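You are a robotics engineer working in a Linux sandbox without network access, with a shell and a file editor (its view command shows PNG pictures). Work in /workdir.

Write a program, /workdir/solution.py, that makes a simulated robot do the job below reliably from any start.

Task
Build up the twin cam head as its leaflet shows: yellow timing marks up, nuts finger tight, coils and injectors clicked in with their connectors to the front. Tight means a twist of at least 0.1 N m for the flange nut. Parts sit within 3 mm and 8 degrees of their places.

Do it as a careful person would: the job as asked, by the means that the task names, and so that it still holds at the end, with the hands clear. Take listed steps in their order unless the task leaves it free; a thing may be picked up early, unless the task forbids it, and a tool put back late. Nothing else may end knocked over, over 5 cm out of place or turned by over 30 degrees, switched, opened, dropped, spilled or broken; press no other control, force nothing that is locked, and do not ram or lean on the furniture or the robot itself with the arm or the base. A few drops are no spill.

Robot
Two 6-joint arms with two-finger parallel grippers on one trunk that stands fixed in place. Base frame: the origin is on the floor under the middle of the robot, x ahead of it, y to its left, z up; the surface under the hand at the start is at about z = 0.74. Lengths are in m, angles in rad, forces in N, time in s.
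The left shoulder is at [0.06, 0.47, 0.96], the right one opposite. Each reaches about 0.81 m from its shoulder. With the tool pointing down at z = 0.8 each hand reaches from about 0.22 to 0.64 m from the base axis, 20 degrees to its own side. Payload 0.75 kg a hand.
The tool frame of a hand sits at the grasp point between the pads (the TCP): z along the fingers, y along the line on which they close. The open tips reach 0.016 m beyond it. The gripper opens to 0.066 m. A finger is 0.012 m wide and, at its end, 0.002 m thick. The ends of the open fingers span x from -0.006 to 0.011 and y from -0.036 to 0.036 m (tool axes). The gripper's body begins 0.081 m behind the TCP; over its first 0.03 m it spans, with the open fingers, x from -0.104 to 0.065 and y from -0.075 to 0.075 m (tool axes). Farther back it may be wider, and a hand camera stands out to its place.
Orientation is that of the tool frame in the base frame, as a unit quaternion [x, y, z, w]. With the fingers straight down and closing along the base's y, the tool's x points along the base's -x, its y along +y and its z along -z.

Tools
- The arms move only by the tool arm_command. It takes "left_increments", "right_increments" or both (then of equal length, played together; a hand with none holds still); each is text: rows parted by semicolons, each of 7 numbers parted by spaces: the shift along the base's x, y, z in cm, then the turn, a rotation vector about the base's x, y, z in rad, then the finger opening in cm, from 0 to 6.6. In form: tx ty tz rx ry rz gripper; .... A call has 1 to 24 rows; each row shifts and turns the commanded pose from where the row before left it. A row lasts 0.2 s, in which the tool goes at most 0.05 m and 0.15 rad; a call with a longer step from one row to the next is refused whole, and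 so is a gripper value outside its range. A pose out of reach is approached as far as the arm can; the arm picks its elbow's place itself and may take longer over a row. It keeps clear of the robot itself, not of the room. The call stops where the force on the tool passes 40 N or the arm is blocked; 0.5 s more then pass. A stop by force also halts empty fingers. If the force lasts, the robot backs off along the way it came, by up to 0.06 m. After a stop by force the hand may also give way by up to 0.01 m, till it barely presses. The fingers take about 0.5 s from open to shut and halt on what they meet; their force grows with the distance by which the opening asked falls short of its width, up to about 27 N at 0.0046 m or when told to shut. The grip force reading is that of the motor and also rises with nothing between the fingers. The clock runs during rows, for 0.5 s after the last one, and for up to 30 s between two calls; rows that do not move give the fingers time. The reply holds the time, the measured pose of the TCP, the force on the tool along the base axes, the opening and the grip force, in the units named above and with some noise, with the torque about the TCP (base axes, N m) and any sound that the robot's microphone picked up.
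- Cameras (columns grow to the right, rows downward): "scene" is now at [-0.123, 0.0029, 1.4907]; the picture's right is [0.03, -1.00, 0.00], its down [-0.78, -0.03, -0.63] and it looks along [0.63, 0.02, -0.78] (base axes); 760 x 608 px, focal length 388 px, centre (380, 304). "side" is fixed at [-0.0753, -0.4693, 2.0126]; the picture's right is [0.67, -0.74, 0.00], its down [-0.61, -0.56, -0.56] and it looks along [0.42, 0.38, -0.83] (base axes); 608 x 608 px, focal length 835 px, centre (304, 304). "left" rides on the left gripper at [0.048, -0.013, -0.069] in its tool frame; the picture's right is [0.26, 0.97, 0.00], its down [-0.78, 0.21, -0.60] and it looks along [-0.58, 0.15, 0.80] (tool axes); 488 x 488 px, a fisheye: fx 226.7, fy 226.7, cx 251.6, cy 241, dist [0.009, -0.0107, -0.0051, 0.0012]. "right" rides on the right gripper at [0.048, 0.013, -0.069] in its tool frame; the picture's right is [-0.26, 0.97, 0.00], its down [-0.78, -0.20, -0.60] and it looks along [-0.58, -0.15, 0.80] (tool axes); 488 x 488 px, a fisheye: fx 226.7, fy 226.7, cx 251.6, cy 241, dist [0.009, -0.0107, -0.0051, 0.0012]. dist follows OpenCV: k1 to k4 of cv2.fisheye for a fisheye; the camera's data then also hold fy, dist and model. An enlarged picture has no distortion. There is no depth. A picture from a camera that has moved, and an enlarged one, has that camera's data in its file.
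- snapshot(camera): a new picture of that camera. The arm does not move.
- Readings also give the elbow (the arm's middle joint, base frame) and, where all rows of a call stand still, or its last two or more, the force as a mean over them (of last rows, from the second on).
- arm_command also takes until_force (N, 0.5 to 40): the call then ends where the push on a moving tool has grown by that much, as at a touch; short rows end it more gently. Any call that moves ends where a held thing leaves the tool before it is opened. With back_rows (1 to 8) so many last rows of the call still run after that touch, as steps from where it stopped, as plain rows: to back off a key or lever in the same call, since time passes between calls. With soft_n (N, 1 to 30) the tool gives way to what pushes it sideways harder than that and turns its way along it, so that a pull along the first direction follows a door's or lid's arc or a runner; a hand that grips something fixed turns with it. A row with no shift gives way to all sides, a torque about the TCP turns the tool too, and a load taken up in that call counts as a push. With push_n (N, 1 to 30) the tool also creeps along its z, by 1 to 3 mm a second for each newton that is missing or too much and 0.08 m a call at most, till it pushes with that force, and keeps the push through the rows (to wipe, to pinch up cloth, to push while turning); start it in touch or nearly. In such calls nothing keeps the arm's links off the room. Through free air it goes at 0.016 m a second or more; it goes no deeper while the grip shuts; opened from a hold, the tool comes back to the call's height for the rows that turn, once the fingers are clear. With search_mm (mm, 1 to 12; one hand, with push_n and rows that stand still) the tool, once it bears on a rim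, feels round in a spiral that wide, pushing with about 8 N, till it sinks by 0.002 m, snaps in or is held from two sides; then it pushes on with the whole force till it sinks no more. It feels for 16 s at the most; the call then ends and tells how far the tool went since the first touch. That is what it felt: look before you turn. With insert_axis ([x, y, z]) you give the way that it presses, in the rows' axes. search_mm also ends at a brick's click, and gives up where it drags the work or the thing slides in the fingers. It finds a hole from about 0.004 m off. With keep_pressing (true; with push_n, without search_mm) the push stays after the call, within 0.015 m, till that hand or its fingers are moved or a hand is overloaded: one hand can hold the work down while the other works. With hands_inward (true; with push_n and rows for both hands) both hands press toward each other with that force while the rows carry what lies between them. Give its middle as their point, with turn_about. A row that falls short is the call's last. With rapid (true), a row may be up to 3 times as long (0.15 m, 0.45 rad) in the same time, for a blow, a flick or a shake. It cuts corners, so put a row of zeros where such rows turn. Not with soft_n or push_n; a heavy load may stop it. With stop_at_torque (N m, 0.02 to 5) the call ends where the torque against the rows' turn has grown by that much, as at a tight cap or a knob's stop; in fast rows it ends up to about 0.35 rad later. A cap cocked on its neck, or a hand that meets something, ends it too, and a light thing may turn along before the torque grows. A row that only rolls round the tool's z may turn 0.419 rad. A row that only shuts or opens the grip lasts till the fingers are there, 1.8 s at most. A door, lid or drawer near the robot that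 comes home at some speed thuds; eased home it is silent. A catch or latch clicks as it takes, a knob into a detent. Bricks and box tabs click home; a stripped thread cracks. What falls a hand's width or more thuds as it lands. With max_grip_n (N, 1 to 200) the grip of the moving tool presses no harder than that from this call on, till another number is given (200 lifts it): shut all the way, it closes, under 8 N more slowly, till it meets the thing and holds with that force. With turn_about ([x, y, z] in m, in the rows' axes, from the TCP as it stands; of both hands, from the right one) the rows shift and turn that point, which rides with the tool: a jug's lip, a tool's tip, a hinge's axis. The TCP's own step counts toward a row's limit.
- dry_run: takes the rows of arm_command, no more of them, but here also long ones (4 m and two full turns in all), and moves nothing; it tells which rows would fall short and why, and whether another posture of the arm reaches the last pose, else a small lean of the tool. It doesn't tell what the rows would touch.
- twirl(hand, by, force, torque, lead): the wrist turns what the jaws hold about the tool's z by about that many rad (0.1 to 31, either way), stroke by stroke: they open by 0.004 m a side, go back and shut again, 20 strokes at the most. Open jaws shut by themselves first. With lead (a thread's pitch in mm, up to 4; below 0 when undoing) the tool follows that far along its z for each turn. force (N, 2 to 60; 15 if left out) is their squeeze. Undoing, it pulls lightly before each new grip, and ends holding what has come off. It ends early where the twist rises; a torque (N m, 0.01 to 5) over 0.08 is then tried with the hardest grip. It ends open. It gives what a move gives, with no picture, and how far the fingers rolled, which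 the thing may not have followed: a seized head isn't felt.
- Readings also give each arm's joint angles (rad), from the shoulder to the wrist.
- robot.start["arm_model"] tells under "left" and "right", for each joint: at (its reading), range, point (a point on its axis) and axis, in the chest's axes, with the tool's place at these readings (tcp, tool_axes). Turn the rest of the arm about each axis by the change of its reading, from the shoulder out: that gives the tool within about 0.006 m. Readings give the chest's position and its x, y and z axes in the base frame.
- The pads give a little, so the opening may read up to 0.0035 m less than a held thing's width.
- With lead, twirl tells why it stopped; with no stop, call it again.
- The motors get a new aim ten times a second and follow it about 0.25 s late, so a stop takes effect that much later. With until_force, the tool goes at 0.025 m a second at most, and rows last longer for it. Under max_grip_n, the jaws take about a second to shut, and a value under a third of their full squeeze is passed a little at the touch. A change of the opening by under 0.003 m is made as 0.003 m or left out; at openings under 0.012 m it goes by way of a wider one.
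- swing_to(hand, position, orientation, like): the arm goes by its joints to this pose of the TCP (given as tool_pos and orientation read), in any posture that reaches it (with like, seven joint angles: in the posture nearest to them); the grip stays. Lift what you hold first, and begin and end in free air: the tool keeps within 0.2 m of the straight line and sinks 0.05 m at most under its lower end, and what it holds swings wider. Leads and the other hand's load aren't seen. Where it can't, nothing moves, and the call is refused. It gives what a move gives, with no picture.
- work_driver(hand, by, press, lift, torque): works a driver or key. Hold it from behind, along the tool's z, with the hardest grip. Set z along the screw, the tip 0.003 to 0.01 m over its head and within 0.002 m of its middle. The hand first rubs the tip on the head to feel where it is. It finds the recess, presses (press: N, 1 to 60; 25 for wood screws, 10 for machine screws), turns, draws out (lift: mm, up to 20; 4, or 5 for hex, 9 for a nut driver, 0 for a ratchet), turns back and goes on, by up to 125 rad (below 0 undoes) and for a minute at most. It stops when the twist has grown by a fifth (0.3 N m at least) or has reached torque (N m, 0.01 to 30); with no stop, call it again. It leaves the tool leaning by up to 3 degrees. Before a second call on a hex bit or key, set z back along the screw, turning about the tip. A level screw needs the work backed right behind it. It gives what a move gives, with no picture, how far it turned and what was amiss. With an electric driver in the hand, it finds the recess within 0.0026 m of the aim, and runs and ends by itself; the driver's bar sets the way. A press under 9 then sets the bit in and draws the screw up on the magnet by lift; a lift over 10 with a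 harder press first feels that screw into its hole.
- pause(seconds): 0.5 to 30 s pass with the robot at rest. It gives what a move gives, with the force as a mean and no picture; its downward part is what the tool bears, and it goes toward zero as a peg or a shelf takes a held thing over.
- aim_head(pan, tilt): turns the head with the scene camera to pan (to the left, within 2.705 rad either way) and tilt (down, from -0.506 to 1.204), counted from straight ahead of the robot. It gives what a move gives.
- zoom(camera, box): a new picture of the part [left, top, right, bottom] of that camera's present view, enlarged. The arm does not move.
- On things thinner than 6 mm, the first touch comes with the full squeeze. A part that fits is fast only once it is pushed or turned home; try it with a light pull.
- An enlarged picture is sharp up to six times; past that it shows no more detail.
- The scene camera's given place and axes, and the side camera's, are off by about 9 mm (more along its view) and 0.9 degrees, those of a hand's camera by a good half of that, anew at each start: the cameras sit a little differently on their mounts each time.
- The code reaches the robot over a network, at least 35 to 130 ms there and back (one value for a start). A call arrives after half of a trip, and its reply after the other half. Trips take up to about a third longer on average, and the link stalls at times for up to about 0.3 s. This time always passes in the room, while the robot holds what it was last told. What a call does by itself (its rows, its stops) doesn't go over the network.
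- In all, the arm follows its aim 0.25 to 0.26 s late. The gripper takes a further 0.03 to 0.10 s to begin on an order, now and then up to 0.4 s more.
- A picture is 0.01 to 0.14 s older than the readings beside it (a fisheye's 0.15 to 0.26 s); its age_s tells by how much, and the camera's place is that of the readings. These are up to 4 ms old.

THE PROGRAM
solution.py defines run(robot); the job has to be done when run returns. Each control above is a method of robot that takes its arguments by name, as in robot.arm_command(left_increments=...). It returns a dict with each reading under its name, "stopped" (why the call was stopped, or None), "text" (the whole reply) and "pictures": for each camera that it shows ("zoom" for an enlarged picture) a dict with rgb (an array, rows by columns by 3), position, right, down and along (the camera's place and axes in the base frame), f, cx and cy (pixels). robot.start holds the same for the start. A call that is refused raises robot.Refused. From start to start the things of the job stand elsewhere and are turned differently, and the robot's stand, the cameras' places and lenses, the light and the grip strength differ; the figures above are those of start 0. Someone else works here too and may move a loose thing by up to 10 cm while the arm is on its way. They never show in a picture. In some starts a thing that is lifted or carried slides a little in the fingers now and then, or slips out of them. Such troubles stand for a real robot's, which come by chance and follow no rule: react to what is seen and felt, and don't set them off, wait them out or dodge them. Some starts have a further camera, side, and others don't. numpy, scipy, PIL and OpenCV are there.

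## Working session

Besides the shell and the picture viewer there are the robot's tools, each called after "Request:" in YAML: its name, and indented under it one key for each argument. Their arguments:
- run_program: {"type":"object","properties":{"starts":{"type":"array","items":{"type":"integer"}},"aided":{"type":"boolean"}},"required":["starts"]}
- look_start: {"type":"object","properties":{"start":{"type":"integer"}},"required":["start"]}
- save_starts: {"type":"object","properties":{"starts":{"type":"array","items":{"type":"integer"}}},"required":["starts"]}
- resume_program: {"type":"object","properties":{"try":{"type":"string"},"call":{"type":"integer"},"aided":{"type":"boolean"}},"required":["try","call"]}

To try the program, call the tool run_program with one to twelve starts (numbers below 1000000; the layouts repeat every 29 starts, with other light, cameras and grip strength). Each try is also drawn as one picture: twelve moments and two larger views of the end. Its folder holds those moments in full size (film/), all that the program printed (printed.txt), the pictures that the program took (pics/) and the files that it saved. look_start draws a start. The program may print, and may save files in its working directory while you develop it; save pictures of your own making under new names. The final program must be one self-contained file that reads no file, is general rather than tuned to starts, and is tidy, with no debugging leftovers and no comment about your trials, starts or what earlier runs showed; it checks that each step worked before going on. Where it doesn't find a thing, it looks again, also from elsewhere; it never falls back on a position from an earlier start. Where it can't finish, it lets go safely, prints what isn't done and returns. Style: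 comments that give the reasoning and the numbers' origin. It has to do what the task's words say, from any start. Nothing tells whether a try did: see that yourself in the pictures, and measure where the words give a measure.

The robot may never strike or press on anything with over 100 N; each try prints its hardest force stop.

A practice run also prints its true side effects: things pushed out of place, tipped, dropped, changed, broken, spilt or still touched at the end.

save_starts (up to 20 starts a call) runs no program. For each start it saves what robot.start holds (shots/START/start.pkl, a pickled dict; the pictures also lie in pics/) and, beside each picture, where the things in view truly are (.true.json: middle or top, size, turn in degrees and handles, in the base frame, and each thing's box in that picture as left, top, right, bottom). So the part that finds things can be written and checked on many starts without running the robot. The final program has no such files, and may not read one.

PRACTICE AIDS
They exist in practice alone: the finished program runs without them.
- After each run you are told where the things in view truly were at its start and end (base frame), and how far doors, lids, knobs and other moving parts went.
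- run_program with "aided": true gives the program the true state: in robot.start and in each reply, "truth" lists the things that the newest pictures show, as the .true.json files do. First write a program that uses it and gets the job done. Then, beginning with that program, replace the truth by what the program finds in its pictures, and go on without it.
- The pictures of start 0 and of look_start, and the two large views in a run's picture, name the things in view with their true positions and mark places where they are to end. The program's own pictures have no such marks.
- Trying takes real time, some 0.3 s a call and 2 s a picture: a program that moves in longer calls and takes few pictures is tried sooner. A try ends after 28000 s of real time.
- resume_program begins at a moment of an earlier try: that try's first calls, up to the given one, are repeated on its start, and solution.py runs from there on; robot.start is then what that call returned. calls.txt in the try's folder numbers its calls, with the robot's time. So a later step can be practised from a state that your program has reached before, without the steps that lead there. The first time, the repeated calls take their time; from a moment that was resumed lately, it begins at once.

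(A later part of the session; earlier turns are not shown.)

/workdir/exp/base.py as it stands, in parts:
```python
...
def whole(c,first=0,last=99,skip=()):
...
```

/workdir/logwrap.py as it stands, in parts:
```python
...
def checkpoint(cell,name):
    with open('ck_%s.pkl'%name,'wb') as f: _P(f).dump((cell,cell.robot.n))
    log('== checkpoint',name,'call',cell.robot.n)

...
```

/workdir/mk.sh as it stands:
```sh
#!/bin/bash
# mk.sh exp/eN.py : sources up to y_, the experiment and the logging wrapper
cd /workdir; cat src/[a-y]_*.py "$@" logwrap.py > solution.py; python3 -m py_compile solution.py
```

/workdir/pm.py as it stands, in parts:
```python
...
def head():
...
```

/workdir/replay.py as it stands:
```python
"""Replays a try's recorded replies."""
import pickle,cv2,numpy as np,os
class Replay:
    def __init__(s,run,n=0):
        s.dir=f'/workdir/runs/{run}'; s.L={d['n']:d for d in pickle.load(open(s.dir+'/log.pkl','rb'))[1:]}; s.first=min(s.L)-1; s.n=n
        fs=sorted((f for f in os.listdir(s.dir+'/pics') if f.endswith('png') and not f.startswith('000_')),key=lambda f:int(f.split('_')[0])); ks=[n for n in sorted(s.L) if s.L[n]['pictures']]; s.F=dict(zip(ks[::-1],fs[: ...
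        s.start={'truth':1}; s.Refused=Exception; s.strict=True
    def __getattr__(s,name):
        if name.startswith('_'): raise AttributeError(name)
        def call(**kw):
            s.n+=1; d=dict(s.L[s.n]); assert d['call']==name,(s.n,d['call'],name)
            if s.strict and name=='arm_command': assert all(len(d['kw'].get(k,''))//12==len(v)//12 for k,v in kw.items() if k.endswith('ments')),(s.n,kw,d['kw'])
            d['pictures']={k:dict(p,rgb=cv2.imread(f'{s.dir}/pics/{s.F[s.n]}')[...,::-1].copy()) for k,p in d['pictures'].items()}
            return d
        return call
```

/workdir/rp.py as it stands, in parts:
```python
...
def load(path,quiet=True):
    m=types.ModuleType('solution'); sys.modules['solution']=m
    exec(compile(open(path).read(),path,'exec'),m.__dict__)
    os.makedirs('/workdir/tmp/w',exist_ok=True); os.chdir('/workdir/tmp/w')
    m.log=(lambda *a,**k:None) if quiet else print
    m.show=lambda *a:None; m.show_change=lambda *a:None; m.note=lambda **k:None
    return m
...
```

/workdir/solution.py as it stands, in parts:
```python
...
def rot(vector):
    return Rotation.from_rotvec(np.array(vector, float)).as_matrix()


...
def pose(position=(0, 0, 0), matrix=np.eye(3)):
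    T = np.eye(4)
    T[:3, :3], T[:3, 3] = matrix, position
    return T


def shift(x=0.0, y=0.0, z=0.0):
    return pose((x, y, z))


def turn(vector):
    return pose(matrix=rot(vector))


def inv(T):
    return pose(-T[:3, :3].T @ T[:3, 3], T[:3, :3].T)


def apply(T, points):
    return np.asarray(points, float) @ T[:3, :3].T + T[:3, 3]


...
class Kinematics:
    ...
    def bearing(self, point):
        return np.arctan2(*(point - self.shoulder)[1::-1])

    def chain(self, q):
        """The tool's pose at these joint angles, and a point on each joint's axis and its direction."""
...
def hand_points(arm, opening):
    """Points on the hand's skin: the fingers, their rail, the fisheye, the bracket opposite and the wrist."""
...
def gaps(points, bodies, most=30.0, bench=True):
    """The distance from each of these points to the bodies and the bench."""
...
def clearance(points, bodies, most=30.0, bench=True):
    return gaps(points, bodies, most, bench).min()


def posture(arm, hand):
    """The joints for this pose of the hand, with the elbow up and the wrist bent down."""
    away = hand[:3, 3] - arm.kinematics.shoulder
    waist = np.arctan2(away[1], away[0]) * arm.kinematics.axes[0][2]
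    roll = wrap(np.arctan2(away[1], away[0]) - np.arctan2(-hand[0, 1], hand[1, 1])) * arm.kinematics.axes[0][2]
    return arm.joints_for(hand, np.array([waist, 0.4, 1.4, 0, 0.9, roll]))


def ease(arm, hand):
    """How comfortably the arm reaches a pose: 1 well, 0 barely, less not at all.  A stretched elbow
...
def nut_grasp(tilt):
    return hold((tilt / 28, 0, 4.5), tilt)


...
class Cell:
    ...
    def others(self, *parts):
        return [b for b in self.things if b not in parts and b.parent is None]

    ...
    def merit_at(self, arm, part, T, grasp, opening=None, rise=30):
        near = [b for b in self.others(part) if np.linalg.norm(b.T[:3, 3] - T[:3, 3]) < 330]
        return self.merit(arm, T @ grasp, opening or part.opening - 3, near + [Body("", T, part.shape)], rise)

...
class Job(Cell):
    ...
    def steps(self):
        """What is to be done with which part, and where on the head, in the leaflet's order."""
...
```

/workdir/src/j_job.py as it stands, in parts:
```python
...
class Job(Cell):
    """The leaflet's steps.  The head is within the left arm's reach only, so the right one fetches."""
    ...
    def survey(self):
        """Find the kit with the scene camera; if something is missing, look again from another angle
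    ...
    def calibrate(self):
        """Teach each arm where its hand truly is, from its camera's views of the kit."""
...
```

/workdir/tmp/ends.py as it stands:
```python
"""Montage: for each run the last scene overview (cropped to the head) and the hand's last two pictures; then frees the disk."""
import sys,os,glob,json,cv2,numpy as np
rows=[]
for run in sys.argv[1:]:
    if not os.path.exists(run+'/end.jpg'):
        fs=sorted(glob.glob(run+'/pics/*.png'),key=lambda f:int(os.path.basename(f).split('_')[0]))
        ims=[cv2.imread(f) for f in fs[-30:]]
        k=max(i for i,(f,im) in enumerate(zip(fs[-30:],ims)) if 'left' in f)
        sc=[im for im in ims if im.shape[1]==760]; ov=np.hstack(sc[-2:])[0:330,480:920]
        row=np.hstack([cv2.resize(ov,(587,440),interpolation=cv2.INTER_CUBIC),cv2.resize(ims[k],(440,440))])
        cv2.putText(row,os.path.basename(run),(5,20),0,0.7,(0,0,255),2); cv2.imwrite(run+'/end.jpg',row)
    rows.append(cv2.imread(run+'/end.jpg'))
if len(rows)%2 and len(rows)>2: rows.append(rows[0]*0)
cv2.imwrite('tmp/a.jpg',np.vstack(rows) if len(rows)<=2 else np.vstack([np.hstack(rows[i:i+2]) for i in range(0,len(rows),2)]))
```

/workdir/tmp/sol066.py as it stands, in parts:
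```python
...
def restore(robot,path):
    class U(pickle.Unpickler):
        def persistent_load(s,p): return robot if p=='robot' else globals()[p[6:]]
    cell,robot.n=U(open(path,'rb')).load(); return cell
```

Request:
run_program:
  starts: [15,16,17,18,19,20,21]

```text
start 15: the program ran to its end; ended at 2716 s after 1487 calls; force stops 0; side effects: none; picture: runs/070_start15/film.png
truly, at the start (base frame, m): bucket tappet middle [0.525, 0.325, 0.755], turned -90.0 degrees; bucket tappet middle [0.525, 0.377, 0.755], turned -90.0 degrees; bucket tappet middle [0.525, 0.429, 0.755], turned -90.0 degrees; bucket tappet middle [0.525, 0.481, 0.755], turned -90.0 degrees; bucket tappet middle [0.581, 0.325, 0.755], turned -90.0 degrees; bucket tappet middle [0.581, 0.377, 0.755], turned -90.0 degrees; bucket tappet middle [0.581, 0.429, 0.755], turned -90.0 degrees; bucket tappet middle [0.581, 0.481, 0.755], turned -90.0 degrees; blue banded camshaft middle [0.619, -0.18, 0.773], turned -90.0 degrees; red banded camshaft middle [0.683, -0.18, 0.773], turned -90.0 degrees; bearing bridge middle [0.546, -0.137, 0.749], turned -2.0 degrees; bearing bridge middle [0.408, -0.003, 0.749], turned 34.0 degrees; flange nut middle [0.433, -0.166, 0.746], turned -92.0 degrees; flange nut middle [0.665, -0.34, 0.746], turned -113.0 degrees; flange nut middle [0.452, -0.248, 0.746], turned -83.0 degrees; flange nut middle [0.404, -0.29, 0.746], turned -85.0 degrees
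truly, at the end (base frame, m): bucket tappet middle [0.55, 0.063, 0.823], turned -89.0 degrees; bucket tappet middle [0.55, 0.099, 0.823], turned -150.0 degrees; bucket tappet middle [0.55, 0.151, 0.823], turned -120.0 degrees; bucket tappet middle [0.55, 0.187, 0.823], turned -164.0 degrees; bucket tappet middle [0.64, 0.063, 0.823], turned -90.0 degrees; bucket tappet middle [0.64, 0.099, 0.823], turned -179.0 degrees; bucket tappet middle [0.64, 0.151, 0.823], turned -75.0 degrees; bucket tappet middle [0.64, 0.187, 0.823], turned -134.0 degrees; blue banded camshaft middle [0.55, 0.131, 0.85], turned -90.0 degrees; red banded camshaft middle [0.64, 0.13, 0.85], turned -90.0 degrees; bearing bridge middle [0.595, 0.22, 0.859], turned 90.0 degrees; bearing bridge middle [0.596, 0.03, 0.859], turned 90.0 degrees; flange nut middle [0.525, 0.03, 0.875], turned -84.0 degrees; flange nut middle [0.525, 0.22, 0.875], turned -10.0 degrees; flange nut middle [0.665, 0.22, 0.875], turned 3.0 degrees; flange nut middle [0.665, 0.03, 0.875], turned 50.0 degrees
Setback: the fingers do not get to the camshaft.
Setback: the nut is not where it was.
The head is built.

start 16: the program ran to its end; ended at 2664 s after 1494 calls; force stops 1, the hardest at 40 N; side effects: none; picture: runs/070_start16/film.png
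truly, at the start (base frame, m): bucket tappet middle [0.525, 0.325, 0.755], turned -90.0 degrees; bucket tappet middle [0.525, 0.377, 0.755], turned -90.0 degrees; bucket tappet middle [0.525, 0.429, 0.755], turned -90.0 degrees; bucket tappet middle [0.525, 0.481, 0.755], turned -90.0 degrees; bucket tappet middle [0.581, 0.325, 0.755], turned -90.0 degrees; bucket tappet middle [0.581, 0.377, 0.755], turned -90.0 degrees; bucket tappet middle [0.581, 0.429, 0.755], turned -90.0 degrees; bucket tappet middle [0.581, 0.481, 0.755], turned -90.0 degrees; blue banded camshaft middle [0.619, -0.18, 0.773], turned -90.0 degrees; red banded camshaft middle [0.683, -0.18, 0.773], turned -90.0 degrees; bearing bridge middle [0.463, -0.081, 0.749], turned 1.0 degrees; bearing bridge middle [0.421, -0.073, 0.749], turned 2.0 degrees; flange nut middle [0.47, -0.26, 0.746], turned -61.0 degrees; flange nut middle [0.545, -0.331, 0.746], turned -72.0 degrees; flange nut middle [0.565, -0.265, 0.746], turned -104.0 degrees; flange nut middle [0.474, -0.31, 0.746], turned -111.0 degrees
truly, at the end (base frame, m): bucket tappet middle [0.55, 0.063, 0.823], turned -90.0 degrees; bucket tappet middle [0.55, 0.099, 0.823], turned -165.0 degrees; bucket tappet middle [0.55, 0.151, 0.823], turned -121.0 degrees; bucket tappet middle [0.55, 0.187, 0.823], turned -165.0 degrees; bucket tappet middle [0.64, 0.063, 0.823], turned -91.0 degrees; bucket tappet middle [0.64, 0.099, 0.823], turned 180.0 degrees; bucket tappet middle [0.64, 0.151, 0.823], turned -154.0 degrees; bucket tappet middle [0.64, 0.187, 0.823], turned -89.0 degrees; blue banded camshaft middle [0.55, 0.131, 0.85], turned -90.0 degrees; red banded camshaft middle [0.64, 0.131, 0.85], turned -90.0 degrees; bearing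 bridge middle [0.596, 0.22, 0.859], turned 90.0 degrees; bearing bridge middle [0.596, 0.03, 0.859], turned 90.0 degrees; flange nut middle [0.665, 0.03, 0.875], turned 48.0 degrees; flange nut middle [0.665, 0.22, 0.875], turned -5.0 degrees; flange nut middle [0.525, 0.22, 0.875], turned 47.0 degrees; flange nut middle [0.525, 0.03, 0.875], turned 32.0 degrees
Setback: the left arm does not reach [632. 128. 875.].
Setback: the left arm does not reach [631. 128. 902.].
Setback: the left arm was stopped on its way.
Setback: the left arm does not reach [631. 128. 916.].
Setback: the fingers do not get to the nut.
Setback: the nut is not where it was.
The head is built.

start 17: the program ran to its end; ended at 2513 s after 1312 calls; force stops 0; side effects: none; picture: runs/070_start17/film.png
truly, at the start (base frame, m): bucket tappet middle [0.525, 0.325, 0.755], turned -90.0 degrees; bucket tappet middle [0.525, 0.377, 0.755], turned -90.0 degrees; bucket tappet middle [0.525, 0.428, 0.755], turned -101.0 degrees; bucket tappet middle [0.525, 0.481, 0.755], turned -90.0 degrees; bucket tappet middle [0.581, 0.325, 0.755], turned -90.0 degrees; bucket tappet middle [0.581, 0.377, 0.755], turned -90.0 degrees; bucket tappet middle [0.581, 0.429, 0.755], turned -90.0 degrees; bucket tappet middle [0.581, 0.481, 0.755], turned -90.0 degrees; blue banded camshaft middle [0.619, -0.18, 0.773], turned -90.0 degrees; red banded camshaft middle [0.683, -0.18, 0.773], turned -90.0 degrees; bearing bridge middle [0.442, -0.073, 0.749], turned 11.0 degrees; bearing bridge middle [0.503, -0.11, 0.749], turned -8.0 degrees; flange nut middle [0.561, -0.132, 0.746], turned -104.0 degrees; flange nut middle [0.529, -0.342, 0.746], turned -95.0 degrees; flange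 nut middle [0.382, -0.178, 0.746], turned -84.0 degrees; flange nut middle [0.482, -0.316, 0.746], turned -130.0 degrees
truly, at the end (base frame, m): bucket tappet middle [0.55, 0.063, 0.823], turned -90.0 degrees; bucket tappet middle [0.55, 0.099, 0.823], turned -165.0 degrees; bucket tappet middle [0.55, 0.151, 0.823], turned -133.0 degrees; bucket tappet middle [0.55, 0.187, 0.823], turned -166.0 degrees; bucket tappet middle [0.64, 0.063, 0.823], turned -91.0 degrees; bucket tappet middle [0.64, 0.099, 0.823], turned -179.0 degrees; bucket tappet middle [0.64, 0.151, 0.823], turned -75.0 degrees; bucket tappet middle [0.64, 0.187, 0.823], turned -90.0 degrees; blue banded camshaft middle [0.55, 0.13, 0.85], turned -90.0 degrees; red banded camshaft middle [0.64, 0.13, 0.85], turned -90.0 degrees; bearing bridge middle [0.596, 0.03, 0.859], turned 90.0 degrees; bearing bridge middle [0.595, 0.22, 0.859], turned 90.0 degrees; flange nut middle [0.525, 0.22, 0.875], turned -13.0 degrees; flange nut middle [0.665, 0.22, 0.875], turned 2.0 degrees; flange nut middle [0.665, 0.03, 0.875], turned -73.0 degrees; flange nut middle [0.525, 0.03, 0.875], turned -87.0 degrees
Setback: the nut is not where it was.
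The head is built.

start 18: the program ran to its end; ended at 1280 s after 742 calls; force stops 0; side effects: none; picture: runs/070_start18/film.png
truly, at the start (base frame, m): bucket tappet middle [0.525, 0.325, 0.755], turned -90.0 degrees; bucket tappet middle [0.525, 0.377, 0.755], turned -90.0 degrees; bucket tappet middle [0.525, 0.429, 0.755], turned -90.0 degrees; bucket tappet middle [0.525, 0.481, 0.755], turned -90.0 degrees; bucket tappet middle [0.581, 0.325, 0.755], turned -90.0 degrees; bucket tappet middle [0.581, 0.377, 0.755], turned -90.0 degrees; bucket tappet middle [0.581, 0.429, 0.755], turned -90.0 degrees; bucket tappet middle [0.581, 0.481, 0.755], turned -90.0 degrees; blue banded camshaft middle [0.619, -0.18, 0.773], turned -90.0 degrees; red banded camshaft middle [0.683, -0.18, 0.773], turned -90.0 degrees; bearing bridge middle [0.547, -0.111, 0.749], turned 3.0 degrees; bearing bridge middle [0.425, -0.031, 0.749], turned 15.0 degrees; flange nut middle [0.459, -0.206, 0.746], turned -95.0 degrees; flange nut middle [0.446, -0.293, 0.746], turned -59.0 degrees; flange nut middle [0.502, -0.242, 0.746], turned -70.0 degrees; flange nut middle [0.528, -0.3, 0.746], turned -114.0 degrees
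truly, at the end (base frame, m): bucket tappet middle [0.55, 0.063, 0.823], turned -105.0 degrees; bucket tappet middle [0.55, 0.099, 0.823], turned -91.0 degrees; bucket tappet middle [0.55, 0.151, 0.823], turned -120.0 degrees; bucket tappet middle [0.55, 0.187, 0.823], turned -165.0 degrees; bucket tappet middle [0.64, 0.063, 0.823], turned -90.0 degrees; bucket tappet middle [0.64, 0.099, 0.823], turned -105.0 degrees; bucket tappet middle [0.64, 0.151, 0.823], turned -152.0 degrees; bucket tappet middle [0.64, 0.188, 0.823], turned -89.0 degrees; blue banded camshaft middle [0.55, 0.13, 0.85], turned -90.0 degrees; red banded camshaft middle [0.64, 0.131, 0.85], turned -90.0 degrees; bearing bridge middle [0.595, 0.22, 0.859], turned 90.0 degrees; bearing bridge middle [0.595, 0.03, 0.859], turned 90.0 degrees; flange nut middle [0.459, -0.206, 0.746], turned -95.0 degrees; flange nut middle [0.446, -0.293, 0.746], turned -59.0 degrees; flange nut middle [0.502, -0.242, 0.746], turned -70.0 degrees; flange nut middle [0.528, -0.3, 0.746], turned -114.0 degrees
Setback: a stud is out of reach.
Setback: a stud is out of reach.
Setback: a stud is out of reach.
Setback: a stud is out of reach.
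Setback: a stud is out of reach.
Setback: a stud is out of reach.
Setback: a stud is out of reach.
Setback: a stud is out of reach.
Setback: a stud is out of reach.
Setback: a stud is out of reach.
Setback: a stud is out of reach.
Setback: a stud is out of reach.
Setback: a stud is out of reach.
Setback: a stud is out of reach.
Stopped: the nut could not be fitted.
Not done: nut, nut, nut, nut, injector, injector, coil, coil

start 19: the program ran to its end; ended at 2592 s after 1436 calls; force stops 0; side effects: none; picture: runs/070_start19/film.png
truly, at the start (base frame, m): bucket tappet middle [0.525, 0.325, 0.755], turned -90.0 degrees; bucket tappet middle [0.525, 0.377, 0.755], turned -90.0 degrees; bucket tappet middle [0.525, 0.429, 0.755], turned -90.0 degrees; bucket tappet middle [0.525, 0.481, 0.755], turned -90.0 degrees; bucket tappet middle [0.581, 0.325, 0.755], turned -90.0 degrees; bucket tappet middle [0.581, 0.377, 0.755], turned -90.0 degrees; bucket tappet middle [0.581, 0.429, 0.755], turned -90.0 degrees; bucket tappet middle [0.581, 0.481, 0.755], turned -90.0 degrees; blue banded camshaft middle [0.619, -0.18, 0.773], turned -90.0 degrees; red banded camshaft middle [0.683, -0.18, 0.773], turned -90.0 degrees; bearing bridge middle [0.558, -0.145, 0.749], turned -5.0 degrees; bearing bridge middle [0.48, -0.121, 0.749], turned -15.0 degrees; flange nut middle [0.55, -0.253, 0.746], turned -88.0 degrees; flange nut middle [0.45, -0.278, 0.746], turned -108.0 degrees; flange nut middle [0.418, -0.229, 0.746], turned -104.0 degrees; flange nut middle [0.623, -0.345, 0.746], turned -58.0 degrees
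truly, at the end (base frame, m): bucket tappet middle [0.55, 0.063, 0.823], turned -89.0 degrees; bucket tappet middle [0.55, 0.099, 0.823], turned 180.0 degrees; bucket tappet middle [0.55, 0.151, 0.823], turned -120.0 degrees; bucket tappet middle [0.55, 0.187, 0.823], turned -166.0 degrees; bucket tappet middle [0.64, 0.063, 0.823], turned -91.0 degrees; bucket tappet middle [0.64, 0.099, 0.823], turned -180.0 degrees; bucket tappet middle [0.64, 0.151, 0.823], turned -147.0 degrees; bucket tappet middle [0.64, 0.187, 0.823], turned -104.0 degrees; blue banded camshaft middle [0.55, 0.13, 0.85], turned -90.0 degrees; red banded camshaft middle [0.64, 0.13, 0.85], turned -90.0 degrees; bearing bridge middle [0.596, 0.22, 0.859], turned 90.0 degrees; bearing bridge middle [0.594, 0.03, 0.859], turned 90.0 degrees; flange nut middle [0.665, 0.22, 0.875], turned 54.0 degrees; flange nut middle [0.525, 0.03, 0.875], turned -26.0 degrees; flange nut middle [0.665, 0.03, 0.875], turned 49.0 degrees; flange nut middle [0.525, 0.22, 0.875], turned 48.0 degrees
Setback: the fingers do not get to the nut.
Setback: the nut does not go in.
The head is built.

start 20: the program ran to its end; ended at 2592 s after 1353 calls; force stops 0; side effects: none; picture: runs/070_start20/film.png
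truly, at the start (base frame, m): bucket tappet middle [0.525, 0.325, 0.755], turned -90.0 degrees; bucket tappet middle [0.525, 0.377, 0.755], turned -90.0 degrees; bucket tappet middle [0.525, 0.429, 0.755], turned -90.0 degrees; bucket tappet middle [0.525, 0.481, 0.755], turned -90.0 degrees; bucket tappet middle [0.581, 0.325, 0.755], turned -90.0 degrees; bucket tappet middle [0.581, 0.377, 0.755], turned -93.0 degrees; bucket tappet middle [0.581, 0.429, 0.755], turned -90.0 degrees; bucket tappet middle [0.581, 0.481, 0.755], turned -90.0 degrees; blue banded camshaft middle [0.619, -0.18, 0.773], turned -90.0 degrees; red banded camshaft middle [0.683, -0.18, 0.773], turned -90.0 degrees; bearing bridge middle [0.548, -0.145, 0.749], turned 1.0 degrees; bearing bridge middle [0.427, -0.029, 0.749], turned 8.0 degrees; flange nut middle [0.431, -0.262, 0.746], turned -77.0 degrees; flange nut middle [0.475, -0.26, 0.746], turned -90.0 degrees; flange nut middle [0.493, -0.224, 0.746], turned -85.0 degrees; flange nut middle [0.383, -0.174, 0.746], turned -72.0 degrees
truly, at the end (base frame, m): bucket tappet middle [0.55, 0.063, 0.823], turned -90.0 degrees; bucket tappet middle [0.55, 0.099, 0.823], turned -165.0 degrees; bucket tappet middle [0.55, 0.151, 0.823], turned -120.0 degrees; bucket tappet middle [0.55, 0.187, 0.823], turned -165.0 degrees; bucket tappet middle [0.64, 0.063, 0.823], turned -92.0 degrees; bucket tappet middle [0.64, 0.099, 0.823], turned 177.0 degrees; bucket tappet middle [0.64, 0.151, 0.823], turned -75.0 degrees; bucket tappet middle [0.64, 0.187, 0.823], turned -89.0 degrees; blue banded camshaft middle [0.55, 0.129, 0.85], turned -90.0 degrees; red banded camshaft middle [0.64, 0.131, 0.85], turned -90.0 degrees; bearing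 bridge middle [0.595, 0.22, 0.859], turned 90.0 degrees; bearing bridge middle [0.596, 0.03, 0.859], turned 90.0 degrees; flange nut middle [0.525, 0.03, 0.875], turned -28.0 degrees; flange nut middle [0.665, 0.22, 0.875], turned 2.0 degrees; flange nut middle [0.525, 0.22, 0.875], turned 48.0 degrees; flange nut middle [0.665, 0.03, 0.875], turned 108.0 degrees
Setback: the bridge is not where it was.
The head is built.

start 21: the program ran to its end; ended at 2561 s after 1366 calls; force stops 1, the hardest at 40 N; side effects: none; picture: runs/070_start21/film.png
truly, at the start (base frame, m): bucket tappet middle [0.525, 0.325, 0.755], turned -90.0 degrees; bucket tappet middle [0.525, 0.377, 0.755], turned -90.0 degrees; bucket tappet middle [0.525, 0.429, 0.755], turned -90.0 degrees; bucket tappet middle [0.525, 0.481, 0.755], turned -90.0 degrees; bucket tappet middle [0.581, 0.325, 0.755], turned -90.0 degrees; bucket tappet middle [0.581, 0.377, 0.755], turned -90.0 degrees; bucket tappet middle [0.581, 0.429, 0.755], turned -90.0 degrees; bucket tappet middle [0.581, 0.481, 0.755], turned -90.0 degrees; blue banded camshaft middle [0.619, -0.18, 0.773], turned -90.0 degrees; red banded camshaft middle [0.683, -0.18, 0.773], turned -90.0 degrees; bearing bridge middle [0.461, -0.144, 0.749], turned 1.0 degrees; bearing bridge middle [0.512, -0.146, 0.749], turned -3.0 degrees; flange nut middle [0.557, -0.157, 0.746], turned -71.0 degrees; flange nut middle [0.553, -0.334, 0.746], turned -80.0 degrees; flange nut middle [0.542, -0.27, 0.746], turned -94.0 degrees; flange nut middle [0.46, -0.328, 0.746], turned -56.0 degrees
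truly, at the end (base frame, m): bucket tappet middle [0.55, 0.063, 0.823], turned -89.0 degrees; bucket tappet middle [0.55, 0.099, 0.823], turned -161.0 degrees; bucket tappet middle [0.55, 0.151, 0.823], turned -120.0 degrees; bucket tappet middle [0.55, 0.187, 0.823], turned -180.0 degrees; bucket tappet middle [0.64, 0.063, 0.823], turned -89.0 degrees; bucket tappet middle [0.64, 0.099, 0.823], turned -179.0 degrees; bucket tappet middle [0.64, 0.151, 0.823], turned -147.0 degrees; bucket tappet middle [0.64, 0.187, 0.823], turned -120.0 degrees; blue banded camshaft middle [0.55, 0.13, 0.85], turned -90.0 degrees; red banded camshaft middle [0.64, 0.13, 0.85], turned -90.0 degrees; bearing bridge middle [0.596, 0.03, 0.859], turned 90.0 degrees; bearing bridge middle [0.595, 0.22, 0.859], turned 90.0 degrees; flange nut middle [0.525, 0.22, 0.875], turned 44.0 degrees; flange nut middle [0.665, 0.22, 0.875], turned 124.0 degrees; flange nut middle [0.525, 0.03, 0.875], turned 95.0 degrees; flange nut middle [0.665, 0.03, 0.875], turned 105.0 degrees
Setback: the bridge is not where it was.
The head is built.
```

```bash
cd /workdir && python3 tmp/ends.py runs/070_* >/dev/null; rm -rf runs/070_*/pics; cp -r src old/src_070; cat logwrap.py | head -60; cat exp/r1.py; cat rp.py; cat > exp/part.py <<'E'
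def experiment(robot):
    c=Job(robot); c.survey(); c.calibrate(); checkpoint(c,'cal'); whole(c,0,12)
E
./mk.sh exp/base.py exp/part.py
```

```text
# ---- development only
import pickle, time, traceback
np.set_printoptions(precision=2, suppress=True, linewidth=200)
LOG=[]
class Logged:
    def __init__(s,robot): s._r=robot; s.start=robot.start; s.Refused=robot.Refused; s.n=0; s.add('start',{},robot.start)
    def add(s,name,kw,r):
        d={k:v for k,v in r.items() if k not in('pictures',)}; d['call']=name; d['kw']=kw; d['n']=s.n
        d['pictures']={k:{a:b for a,b in p.items() if a!='rgb'} for k,p in r.get('pictures',{}).items()}
        LOG.append(d)
    def __getattr__(s,name):
        f=getattr(s._r,name)
        def call(**kw):
            r=f(**kw); s.n+=1; s.add(name,kw,r); return r
        return call
def log(*a,**k):
    with open('log.txt','a') as f: print(*a,file=f,**k)
def note(**kw): LOG[-1].setdefault('notes',{}).update(kw)
def run(robot):
    try: experiment(Logged(robot))
    except Exception: print(traceback.format_exc())
    finally: pickle.dump(LOG,open('log.pkl','wb')); import resource; u=resource.getrusage(0); log('PEAK MB',u.ru_maxrss//1024,'cpu',u.ru_utime)
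class _P(pickle.Pickler):
    def persistent_id(s,o):
        if isinstance(o,Logged): return 'robot'
        if isinstance(o,type) and globals().get(o.__name__) is o and o.__module__==__name__: return 'class '+o.__name__
    def reducer_override(s,o):
        if type(o).__module__==__name__ and not isinstance(o,(type,Logged)) and hasattr(o,'__dict__') and not callable(o): return (object.__new__,(type(o),),_gs(o) if isinstance(o,View) else o.__dict__)
        return NotImplemented
def checkpoint(cell,name):
    with open('ck_%s.pkl'%name,'wb') as f: _P(f).dump((cell,cell.robot.n))
    log('== checkpoint',name,'call',cell.robot.n)

def _ss(s,d): s.__dict__.update(d); s.fields={}
View.__setstate__=_ss
def restore(robot,path):
    class U(pickle.Unpickler):
        def persistent_load(s,p): return robot if p=='robot' else globals()[p[6:]]
    cell,robot.n=U(open(path,'rb')).load(); return cell
def experiment(robot):
    c=restore(robot,'/workdir/runs/061_start64/ck_case234.pkl'); k=[s[1] for s in c.steps()].index(c.case['wanted'])
    _lg=Cell.let_go
    def lg(self,arm,opening,lengthwise=False):
        if not lengthwise: return _lg(self,arm,opening)
        p=arm.held.centre; film(self,'a',p,70); arm.held.attach(None); arm.held=None; arm.grip(opening); film(self,'b',p,70); log('opened',arm.hand.T[:3,3])
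        _lg(self,arm,opening,True); film(self,'c',p,70)
    Cell.let_go=lg
    whole(c,k,k)
"""load(sol) -> namespace ; at(ns,run,ck) -> cell on a Replay"""
import sys,os,types,pickle,numpy as np
sys.path.insert(0,'/workdir')
from replay import Replay
def load(path,quiet=True):
    m=types.ModuleType('solution'); sys.modules['solution']=m
    exec(compile(open(path).read(),path,'exec'),m.__dict__)
    os.makedirs('/workdir/tmp/w',exist_ok=True); os.chdir('/workdir/tmp/w')
    m.log=(lambda *a,**k:None) if quiet else print
    m.show=lambda *a:None; m.show_change=lambda *a:None; m.note=lambda **k:None
    return m
def at(m,run,ck):
    r=Replay(run); r.strict=False
    return m.restore(r,f'/workdir/runs/{run}/ck_{ck}.pkl')Traceback (most recent call last):
  File "/workdir/tmp/ends.py", line 8, in <module>
    k=max(i for i,(f,im) in enumerate(zip(fs[-30:],ims)) if 'left' in f)
ValueError: max() iterable argument is empty
```

Request:
run_program:
  starts: [18,16]

```text
start 18: the program ran to its end; ended at 1475 s after 882 calls; force stops 0; side effects: none; picture: runs/071_start18/film.png
truly, at the start (base frame, m): bucket tappet middle [0.525, 0.325, 0.755], turned -90.0 degrees; bucket tappet middle [0.525, 0.377, 0.755], turned -90.0 degrees; bucket tappet middle [0.525, 0.429, 0.755], turned -90.0 degrees; bucket tappet middle [0.525, 0.481, 0.755], turned -90.0 degrees; bucket tappet middle [0.581, 0.325, 0.755], turned -90.0 degrees; bucket tappet middle [0.581, 0.377, 0.755], turned -90.0 degrees; bucket tappet middle [0.581, 0.429, 0.755], turned -90.0 degrees; bucket tappet middle [0.581, 0.481, 0.755], turned -90.0 degrees; blue banded camshaft middle [0.619, -0.18, 0.773], turned -90.0 degrees; red banded camshaft middle [0.683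, -0.18, 0.773], turned -90.0 degrees; bearing bridge middle [0.547, -0.111, 0.749], turned 3.0 degrees; bearing bridge middle [0.425, -0.031, 0.749], turned 15.0 degrees; flange nut middle [0.459, -0.206, 0.746], turned -95.0 degrees; flange nut middle [0.446, -0.293, 0.746], turned -59.0 degrees; flange nut middle [0.502, -0.242, 0.746], turned -70.0 degrees; flange nut middle [0.528, -0.3, 0.746], turned -114.0 degrees
truly, at the end (base frame, m): bucket tappet middle [0.55, 0.063, 0.823], turned -106.0 degrees; bucket tappet middle [0.55, 0.099, 0.823], turned -89.0 degrees; bucket tappet middle [0.55, 0.151, 0.823], turned -119.0 degrees; bucket tappet middle [0.55, 0.187, 0.823], turned -180.0 degrees; bucket tappet middle [0.64, 0.063, 0.823], turned -90.0 degrees; bucket tappet middle [0.64, 0.099, 0.823], turned -105.0 degrees; bucket tappet middle [0.64, 0.151, 0.823], turned -77.0 degrees; bucket tappet middle [0.64, 0.187, 0.823], turned -105.0 degrees; blue banded camshaft middle [0.55, 0.131, 0.85], turned -90.0 degrees; red banded camshaft middle [0.64, 0.131, 0.85], turned -90.0 degrees; bearing bridge middle [0.595, 0.22, 0.859], turned 90.0 degrees; bearing bridge middle [0.594, 0.03, 0.859], turned 90.0 degrees; flange nut middle [0.459, -0.206, 0.746], turned -95.0 degrees; flange nut middle [0.446, -0.293, 0.746], turned -59.0 degrees; flange nut middle [0.502, -0.242, 0.746], turned -70.0 degrees; flange nut middle [0.528, -0.3, 0.746], turned -114.0 degrees
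FAILED 12 the nut could not be fitted
NOT DONE [12]

start 16: the program ran to its end; ended at 1251 s after 731 calls; force stops 0; side effects: none; picture: runs/071_start16/film.png
truly, at the start (base frame, m): bucket tappet middle [0.525, 0.325, 0.755], turned -90.0 degrees; bucket tappet middle [0.525, 0.377, 0.755], turned -90.0 degrees; bucket tappet middle [0.525, 0.429, 0.755], turned -90.0 degrees; bucket tappet middle [0.525, 0.481, 0.755], turned -90.0 degrees; bucket tappet middle [0.581, 0.325, 0.755], turned -90.0 degrees; bucket tappet middle [0.581, 0.377, 0.755], turned -90.0 degrees; bucket tappet middle [0.581, 0.429, 0.755], turned -90.0 degrees; bucket tappet middle [0.581, 0.481, 0.755], turned -90.0 degrees; blue banded camshaft middle [0.619, -0.18, 0.773], turned -90.0 degrees; red banded camshaft middle [0.683, -0.18, 0.773], turned -90.0 degrees; bearing bridge middle [0.463, -0.081, 0.749], turned 1.0 degrees; bearing bridge middle [0.421, -0.073, 0.749], turned 2.0 degrees; flange nut middle [0.47, -0.26, 0.746], turned -61.0 degrees; flange nut middle [0.545, -0.331, 0.746], turned -72.0 degrees; flange nut middle [0.565, -0.265, 0.746], turned -104.0 degrees; flange nut middle [0.474, -0.31, 0.746], turned -111.0 degrees
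truly, at the end (base frame, m): bucket tappet middle [0.55, 0.063, 0.823], turned -85.0 degrees; bucket tappet middle [0.55, 0.099, 0.823], turned -162.0 degrees; bucket tappet middle [0.55, 0.151, 0.823], turned -120.0 degrees; bucket tappet middle [0.55, 0.187, 0.823], turned 180.0 degrees; bucket tappet middle [0.64, 0.063, 0.823], turned -90.0 degrees; bucket tappet middle [0.64, 0.099, 0.823], turned -179.0 degrees; bucket tappet middle [0.64, 0.151, 0.823], turned -150.0 degrees; bucket tappet middle [0.64, 0.187, 0.823], turned -90.0 degrees; blue banded camshaft middle [0.55, 0.131, 0.85], turned -90.0 degrees; red banded camshaft middle [0.64, 0.13, 0.85], turned -90.0 degrees; bearing bridge middle [0.595, 0.22, 0.859], turned 90.0 degrees; bearing bridge middle [0.596, 0.03, 0.859], turned 90.0 degrees; flange nut middle [0.665, 0.03, 0.875], turned 48.0 degrees; flange nut middle [0.545, -0.331, 0.746], turned -72.0 degrees; flange nut middle [0.565, -0.265, 0.746], turned -104.0 degrees; flange nut middle [0.474, -0.31, 0.746], turned -111.0 degrees
ALL DONE []
```

```bash
cd /workdir && sed -i "s/fs\[-30:\]/fs[-80:]/g" tmp/ends.py; rm -rf runs/071_*/pics; cat > tmp/re1.py <<'E'
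import sys,glob; sys.path.insert(0,'/workdir')
from rp import *
m=load('/workdir/solution.py')
class R: pass
cs={}
for f in sorted(glob.glob('/workdir/runs/06[4-9]*/ck_s11.pkl')+glob.glob('/workdir/runs/07*/ck_s11.pkl')):
    c=m.restore(R(),f); a=c.left; name=f.split('/')[3]
    st=c.steps()[12]; foot=st[2][:3,3]-7.5*m.Z; seat=m.pose(foot,m.rot(a.kinematics.bearing(foot)*m.Z))
    es=[(min(m.ease(a,m.shift(z=z)@seat@m.turn(k*45*m.DEG*m.Z)@m.nut_grasp(t)) for k,z in((-.5,0),(0,8),(.5,8))),t) for t in range(40,76,2)]
    e=a.calibration.errors
    cs[name]=(max(x for x in es if x[1]<=56),max(es),(e[:6]/m.DEG).round(1),np.linalg.norm((foot-a.kinematics.shoulder-e[6:9])[:2]).round())
for k,v in sorted(cs.items(),key=lambda kv:kv[1][0])[:14]: print(k,'%.2f %d'%v[0],'%.2f %d'%v[1],v[2],v[3])
print(len(cs),np.std([v[2] for v in cs.values()],0),np.std([v[3] for v in cs.values()]),np.mean([v[3] for v in cs.values()]))
c=m.restore(R(),'/workdir/runs/071_start18/ck_s11.pkl'); a=c.left
foot=c.steps()[12][2][:3,3]-7.5*m.Z; seat=m.pose(foot,m.rot(a.kinematics.bearing(foot)*m.Z))
for t in range(52,78,3):
    T=m.shift(z=8)@seat@m.nut_grasp(t); q=m.posture(a,T)
    print(t,None if q is None else q.round(2),'%.2f'%m.ease(a,T),[round(m.clearance(m.apply(seat@m.turn(k*45*m.DEG*m.Z)@m.nut_grasp(t),m.hand_points(a,o)),c.others(),5),1) for k in(-.5,0,.5) for o in (13,28)],'bench',round(m.clearance(m.apply(m.shift(340,0,740)@m.nut_grasp(t),m.hand_points(a,26)),[]),1))
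E
python3 tmp/re1.py; grep -n "merit\|TROUBLE" runs/071_start18/log.txt | awk '{k=$0; sub(/^[0-9]*:/,"",k); if(k!=l) print; l=k}' | awk '$6<0.5 || /TROUBLE/' | cut -c1-110 | head -30; grep -n TROUBLE runs/071_start16/log.txt
```

```text
107:TROUBLE the tappet slipped out of the fingers 
176: grasp tappet left merit 0.05 tool [ 0.42  0.   -0.91] [ 3.63  0.   16.69]
352: grasp camshaft left merit -1.07 tool [ 0.64  0.   -0.77] [ 4.5   2.   -5.36]
402: grasp camshaft left merit -1.08 tool [ 0.64  0.   -0.77] [ 4.5   2.   -5.36]
412:TROUBLE the camshaft slipped out of the fingers 
423: grasp camshaft left merit -0.81 tool [ 0.46 -0.15 -0.87] [ 3.25  0.92 -6.11]
424: grasp camshaft right merit -1.13 tool [ 0.58  0.14 -0.8 ] [ 4.07  2.99 -5.61]
441: grasp camshaft left merit 0.09 tool [ 0.53  0.   -0.85] [ 3.71  2.   -5.94]
442: grasp camshaft right merit -1.03 tool [ 0.72  0.   -0.69] [ 5.04  2.   -4.86]
487: grasp bridge left merit 0.46 tool [ 0.72  0.   -0.69] [-17.22   0.    10.88]
526: grasp bridge left merit -1.06 tool [ 0.17  0.   -0.98] [1.58 0.   8.28]
575:TROUBLE a stud is out of reach Traceback (most recent call last):
  File "/workdir/tmp/re1.py", line 7, in <module>
    c=m.restore(R(),f); a=c.left; name=f.split('/')[3]
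  File "/workdir/solution.py", line 2652, in restore
    cell,robot.n=U(open(path,'rb')).load(); return cell
                 ~~~~~~~~~~~~~~~~~~~~~~~^^
AttributeError: Can't get attribute 'Refused' on <module '__main__' from '/workdir/tmp/re1.py'>
```

```bash
cd /workdir && cat >> rp.py <<'E'
class Refused(Exception): pass
sys.modules['__main__'].Refused=Refused
E
python3 tmp/re1.py; sed -n 172,192p runs/071_start18/log.txt | cut -c1-130 | grep -v "guess\|sighted"
```

```text
071_start18 -1.00 56 0.26 62 [ 0.2  0.8 -0.7 -0.  -3.4  2.1] 758.0
067_start124 0.06 56 0.35 60 [-0.8 -0.4  0.3  3.2 -1.7 -1. ] 753.0
068_start148 0.09 56 0.38 58 [ 0.5  0.6 -0.2 -0.6 -1.8  1.6] 752.0
065_start95 0.11 56 0.38 58 [-0.6 -0.4  0.3  3.2 -1.7 -1. ] 753.0
066_start119 0.15 56 0.44 58 [ 0.3  0.6 -0.1 -0.6 -1.8  1.6] 753.0
065_start90 0.23 56 0.50 58 [-0.1  0.5 -0.1 -0.6 -1.8  1.6] 753.0
066_start90 0.24 56 0.51 58 [-0.1  0.6 -0.1 -0.6 -1.9  1.6] 753.0
064_start90 0.25 56 0.51 58 [-0.1  0.5 -0.1 -0.6 -1.8  1.6] 753.0
067_start123 0.39 56 0.42 58 [-0.2  0.4 -0.5  1.5  0.  -2.4] 750.0
065_start87 0.42 56 0.44 58 [-0.5 -0.1  0.6  1.3 -1.1 -0.6] 748.0
064_start94 0.43 56 0.43 58 [ 0.4  0.3 -0.6  1.5  0.1 -2.5] 752.0
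065_start96 0.44 56 0.46 58 [-0.  -0.6  0.1  0.8 -0.9  1.7] 752.0
067_start125 0.45 56 0.45 56 [-0.5 -0.6  0.1  0.8 -0.9  1.6] 752.0
066_start116 0.46 56 0.46 56 [-0.7 -0.2  0.6  1.3 -1.1 -0.6] 749.0
49 [0.95 0.37 0.3  3.43 1.18 1.84] 3.314803417895541 748.3061224489796
52 [ 0.61  1.12  0.52  0.03  0.66 -0.08] 0.37 [np.float64(2.9), np.float64(3.9), np.float64(3.0), np.float64(3.9), np.float64(2.9), np.float64(4.6)] bench 3.6
55 [ 0.61  1.06  0.65  0.04  0.52 -0.09] 0.67 [np.float64(3.0), np.float64(3.8), np.float64(3.0), np.float64(3.8), np.float64(3.0), np.float64(4.6)] bench 3.5
58 [ 0.61  1.03  0.75  0.06  0.41 -0.11] 0.74 [np.float64(3.0), np.float64(3.8), np.float64(3.0), np.float64(3.8), np.float64(3.1), np.float64(3.7)] bench 3.4
61 [ 0.61  1.01  0.82  0.08  0.3  -0.13] 0.43 [np.float64(3.1), np.float64(3.8), np.float64(3.0), np.float64(3.8), np.float64(-1.1), np.float64(-1.1)] bench -1.4
64 [ 0.61  1.    0.88  0.15  0.2  -0.2 ] 0.15 [np.float64(3.1), np.float64(3.7), np.float64(1.2), np.float64(1.2), np.float64(-5.9), np.float64(-5.9)] bench -6.2
67 [ 0.61  0.99  0.93  0.43  0.11 -0.48] -0.11 [np.float64(3.1), np.float64(3.7), np.float64(-3.3), np.float64(-3.3), np.float64(-7.2), np.float64(-7.2)] bench -11.0
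70 [ 0.61  0.99  0.97 -0.46  0.01  0.41] -0.40 [np.float64(3.1), np.float64(3.7), np.float64(-3.9), np.float64(-3.9), np.float64(-7.5), np.float64(-7.5)] bench -15.8
73 [ 0.61  0.99  1.01 -0.17 -0.07  0.12] -0.64 [np.float64(3.1), np.float64(3.7), np.float64(-6.9), np.float64(-6.9), np.float64(-6.5), np.float64(-6.5)] bench -21.0
76 [ 0.61  1.    1.03 -0.1  -0.16  0.05] -0.88 [np.float64(-0.8), np.float64(-0.8), np.float64(-5.7), np.float64(-5.7), np.float64(-8.1), np.float64(-8.1)] bench -26.6
  SEATED? tappet [-0.01  0.1  -0.04  0.39  1.11  0.  ]
== checkpoint s02 call 199
===== fit_tappet [45. 62. 71.] attempt 0 t 327.5 call 199
   seam [826.9 258.4] [ 66.9 258.4] 901.4 901.4 [760 608]
 grasp tappet left merit 0.05 tool [ 0.42  0.   -0.91] [ 3.63  0.   16.69]
 grasp tappet left merit 0.05 tool [ 0.42  0.   -0.91] [ 3.63  0.   16.69]
 grasp tappet left merit 1.00 tool [ 0.17  0.   -0.98] [ 1.58  0.   15.28]
  [v016]  look tappet marks 0.8 part 0.56 0.56 [-0.18  0.    0.14  0.01 -0.12 -0.  ] hand [ 0.05 -0.04 -0.13 -0.05 -0.03 -0.  ]
  at [-0.5   0.23 -0.73  0.29  0.25  0.17]
  grip 26.5 [-0.35 -0.12 -0.62  0.28  0.19  0.04] 33.0
  lifted [-1.02 -0.22 22.17  0.04  0.51  0.44] [ 0.1 -0.9 -4.3] t 357.1 call 212
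```

```bash
cd /workdir && cat > tmp/re2.py <<'E'
import sys,glob; sys.path.insert(0,'/workdir')
from rp import *
m=load('/workdir/solution.py')
class R: pass
c=m.restore(R(),'/workdir/runs/071_start18/ck_s11.pkl'); a=c.left
foot=c.steps()[12][2][:3,3]-7.5*m.Z; seat=m.pose(foot,m.rot(a.kinematics.bearing(foot)*m.Z))
An=(-26,-22.5,-19,-15,0,15,19,22.5,26); print(An)
for t in range(54,63,1):
    print(t,' '.join('%5.2f/%5.2f'%tuple(m.ease(a,m.shift(z=z)@seat@m.turn(k*m.DEG*m.Z)@m.nut_grasp(t)) for z in(0,8)) for k in An),'|',' '.join('%4.1f'%m.clearance(m.apply(seat@m.turn(k*m.DEG*m.Z)@m.nut_grasp(t),m.hand_points(a,28)[176:]),c.others(),20) for k in An))
P=m.hand_points(a,28); T=seat@m.turn(22*m.DEG*m.Z)@m.nut_grasp(61); g=m.gaps(m.apply(T,P),c.others()); print(P[g.argmin()],m.apply(m.inv(c.head.T)@T,P[g.argmin()]))
k=a.kinematics; print(k.low,k.high)
for e in np.arange(0,0.7,0.05):
    _,p,_=k.chain(np.array([0.6,1.1,e,0,0.5,0])); print('%.2f %.1f'%(e,np.linalg.norm(p[4]-p[1])),end='; ')
print()
for run in ('071_start18','071_start16'):
  c=m.restore(R(),f'/workdir/runs/{run}/ck_s07.pkl'); a=c.left; st=c.steps()
  for i in (8,9): print(run,i,[round(float(c.merit_at(a,st[i][1],st[i][2],g)),2) for g in st[i][1].fit])
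E
python3 tmp/re2.py; grep -c SHORT runs/06[78]*/log.txt | tr '\n' ' '; grep -n "grasp camshaft left\|grasp bridge left\|grasp tappet left" runs/071_start18/log.txt | awk '{print $3,$6}' | tr '\n' ';'
```

```text
(-26, -22.5, -19, -15, 0, 15, 19, 22.5, 26)
54 -1.00/-1.00 -1.00/-1.00 -1.00/-1.00  0.03/ 0.08  0.61/ 0.59  0.26/ 0.31 -0.31/-0.30 -1.00/-1.00 -1.00/-1.00 | 18.1 20.0 20.0 20.0 18.8 10.2 10.2 10.2 10.2
55 -1.00/-1.00 -1.00/-1.00 -1.00/-0.36  0.26/ 0.32  0.69/ 0.67  0.45/ 0.42 -0.02/ 0.03 -1.00/-1.00 -1.00/-1.00 | 16.9 20.0 20.0 20.0 17.9  8.6  8.6  8.6  8.6
56 -1.00/-1.00 -1.00/-1.00 -0.09/-0.03  0.43/ 0.44  0.77/ 0.75  0.54/ 0.52  0.20/ 0.27 -1.00/-1.00 -1.00/-1.00 | 15.8 19.2 20.0 20.0 16.0  7.0  7.0  7.0  7.0
57 -1.00/-1.00 -1.00/-1.00  0.11/ 0.19  0.55/ 0.53  0.79/ 0.82  0.62/ 0.60  0.36/ 0.44 -0.15/-0.09 -1.00/-1.00 | 14.6 18.0 20.0 19.1 14.2  5.3  5.3  5.3  5.3
58 -1.00/-1.00 -0.32/-0.26  0.27/ 0.36  0.63/ 0.61  0.69/ 0.74  0.70/ 0.68  0.50/ 0.52  0.04/ 0.12 -1.00/-1.00 | 13.5 16.9 19.9 17.4 12.3  3.7  3.7  3.7  3.7
59 -1.00/-1.00 -0.12/-0.04  0.40/ 0.50  0.70/ 0.68  0.59/ 0.63  0.76/ 0.75  0.61/ 0.60  0.20/ 0.29 -1.00/-1.00 | 12.3 15.7 18.2 15.8 10.4  2.1  2.1  2.1  2.1
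60 -1.00/-1.00  0.03/ 0.12  0.51/ 0.58  0.76/ 0.75  0.49/ 0.53  0.82/ 0.81  0.68/ 0.67  0.32/ 0.42 -0.27/-0.19 | 11.1 14.5 16.6 14.1  8.5  0.5  0.5  0.5  0.5
61 -1.00/-1.00  0.15/ 0.25  0.60/ 0.65  0.82/ 0.81  0.39/ 0.43  0.88/ 0.87  0.74/ 0.73  0.42/ 0.53 -0.11/-0.02 | 10.0 13.3 15.0 12.5  6.7 -1.1 -1.1 -1.1 -1.1
62 -1.00/-0.29  0.26/ 0.36  0.68/ 0.71  0.87/ 0.86  0.29/ 0.34  0.82/ 0.85  0.80/ 0.79  0.51/ 0.62  0.01/ 0.11 |  8.8 12.1 13.4 10.9  4.8 -2.7 -2.7 -2.7 -2.7
[ 54.   -19.84 -78.  ] [-22.38 -91.73 126.58]
[-3.05 -1.82  0.03 -3.05 -1.83 -3.05] [3.05 1.22 3.11 3.05 2.2  3.05]
0.00 602.9; 0.05 604.2; 0.10 605.1; 0.15 605.7; 0.20 605.8; 0.25 605.6; 0.30 605.0; 0.35 604.0; 0.40 602.7; 0.45 600.9; 0.50 598.8; 0.55 596.3; 0.60 593.5; 0.65 590.3; 
071_start18 8 [0.9, 0.9, 0.9, 0.9, 0.9, 0.9, 0.9, 0.9, 0.9, 0.9, 0.9, 0.9]
071_start18 9 [0.87, 0.9, 0.9, 0.6, 0.82, 0.9, 0.17, 0.52, 0.75, -1.1, -0.04, 0.42]
071_start16 8 [0.9, 0.9, 0.76, 0.9, 0.9, 0.87, 0.9, 0.9, 0.9, 0.9, 0.9, 0.9]
071_start16 9 [0.9, 0.9, 0.9, 0.9, 0.9, 0.9, 0.77, 0.9, 0.9, 0.44, 0.7, 0.9]
runs/067_start117/log.txt:0 runs/067_start120/log.txt:0 runs/067_start121/log.txt:1 runs/067_start122/log.txt:0 runs/067_start123/log.txt:0 runs/067_start124/log.txt:0 runs/067_start125/log.txt:0 runs/067_start126/log.txt:0 runs/067_start127/log.txt:3 runs/068_start128/log.txt:0 runs/068_start129/log.txt:0 runs/068_start130/log.txt:0 runs/068_start145/log.txt:0 runs/068_start146/log.txt:0 runs/068_start147/log.txt:0 runs/068_start148/log.txt:0 runs/068_start149/log.txt:0 runs/068_start150/log.txt:0 tappet 0.57;tappet 0.57;tappet 1.00;tappet 0.69;tappet 0.69;tappet 0.99;tappet 0.83;tappet 0.83;tappet 0.99;tappet 0.85;tappet 0.85;tappet 1.00;tappet 0.05;tappet 0.05;tappet 1.00;tappet 0.86;tappet 0.86;tappet 0.99;tappet 0.88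;tappet 0.88;tappet 0.99;tappet 0.91;tappet 0.91;tappet 0.99;tappet 0.85;tappet 0.85;tappet 1.00;camshaft 0.90;camshaft -1.07;camshaft 0.84;camshaft 0.87;camshaft 0.88;camshaft -1.08;camshaft 0.88;camshaft -0.81;camshaft 0.09;camshaft 0.88;camshaft 0.90;bridge 0.46;bridge 0.46;bridge 0.96;bridge 0.95;bridge -1.06;bridge 0.94;bridge 0.95;
```

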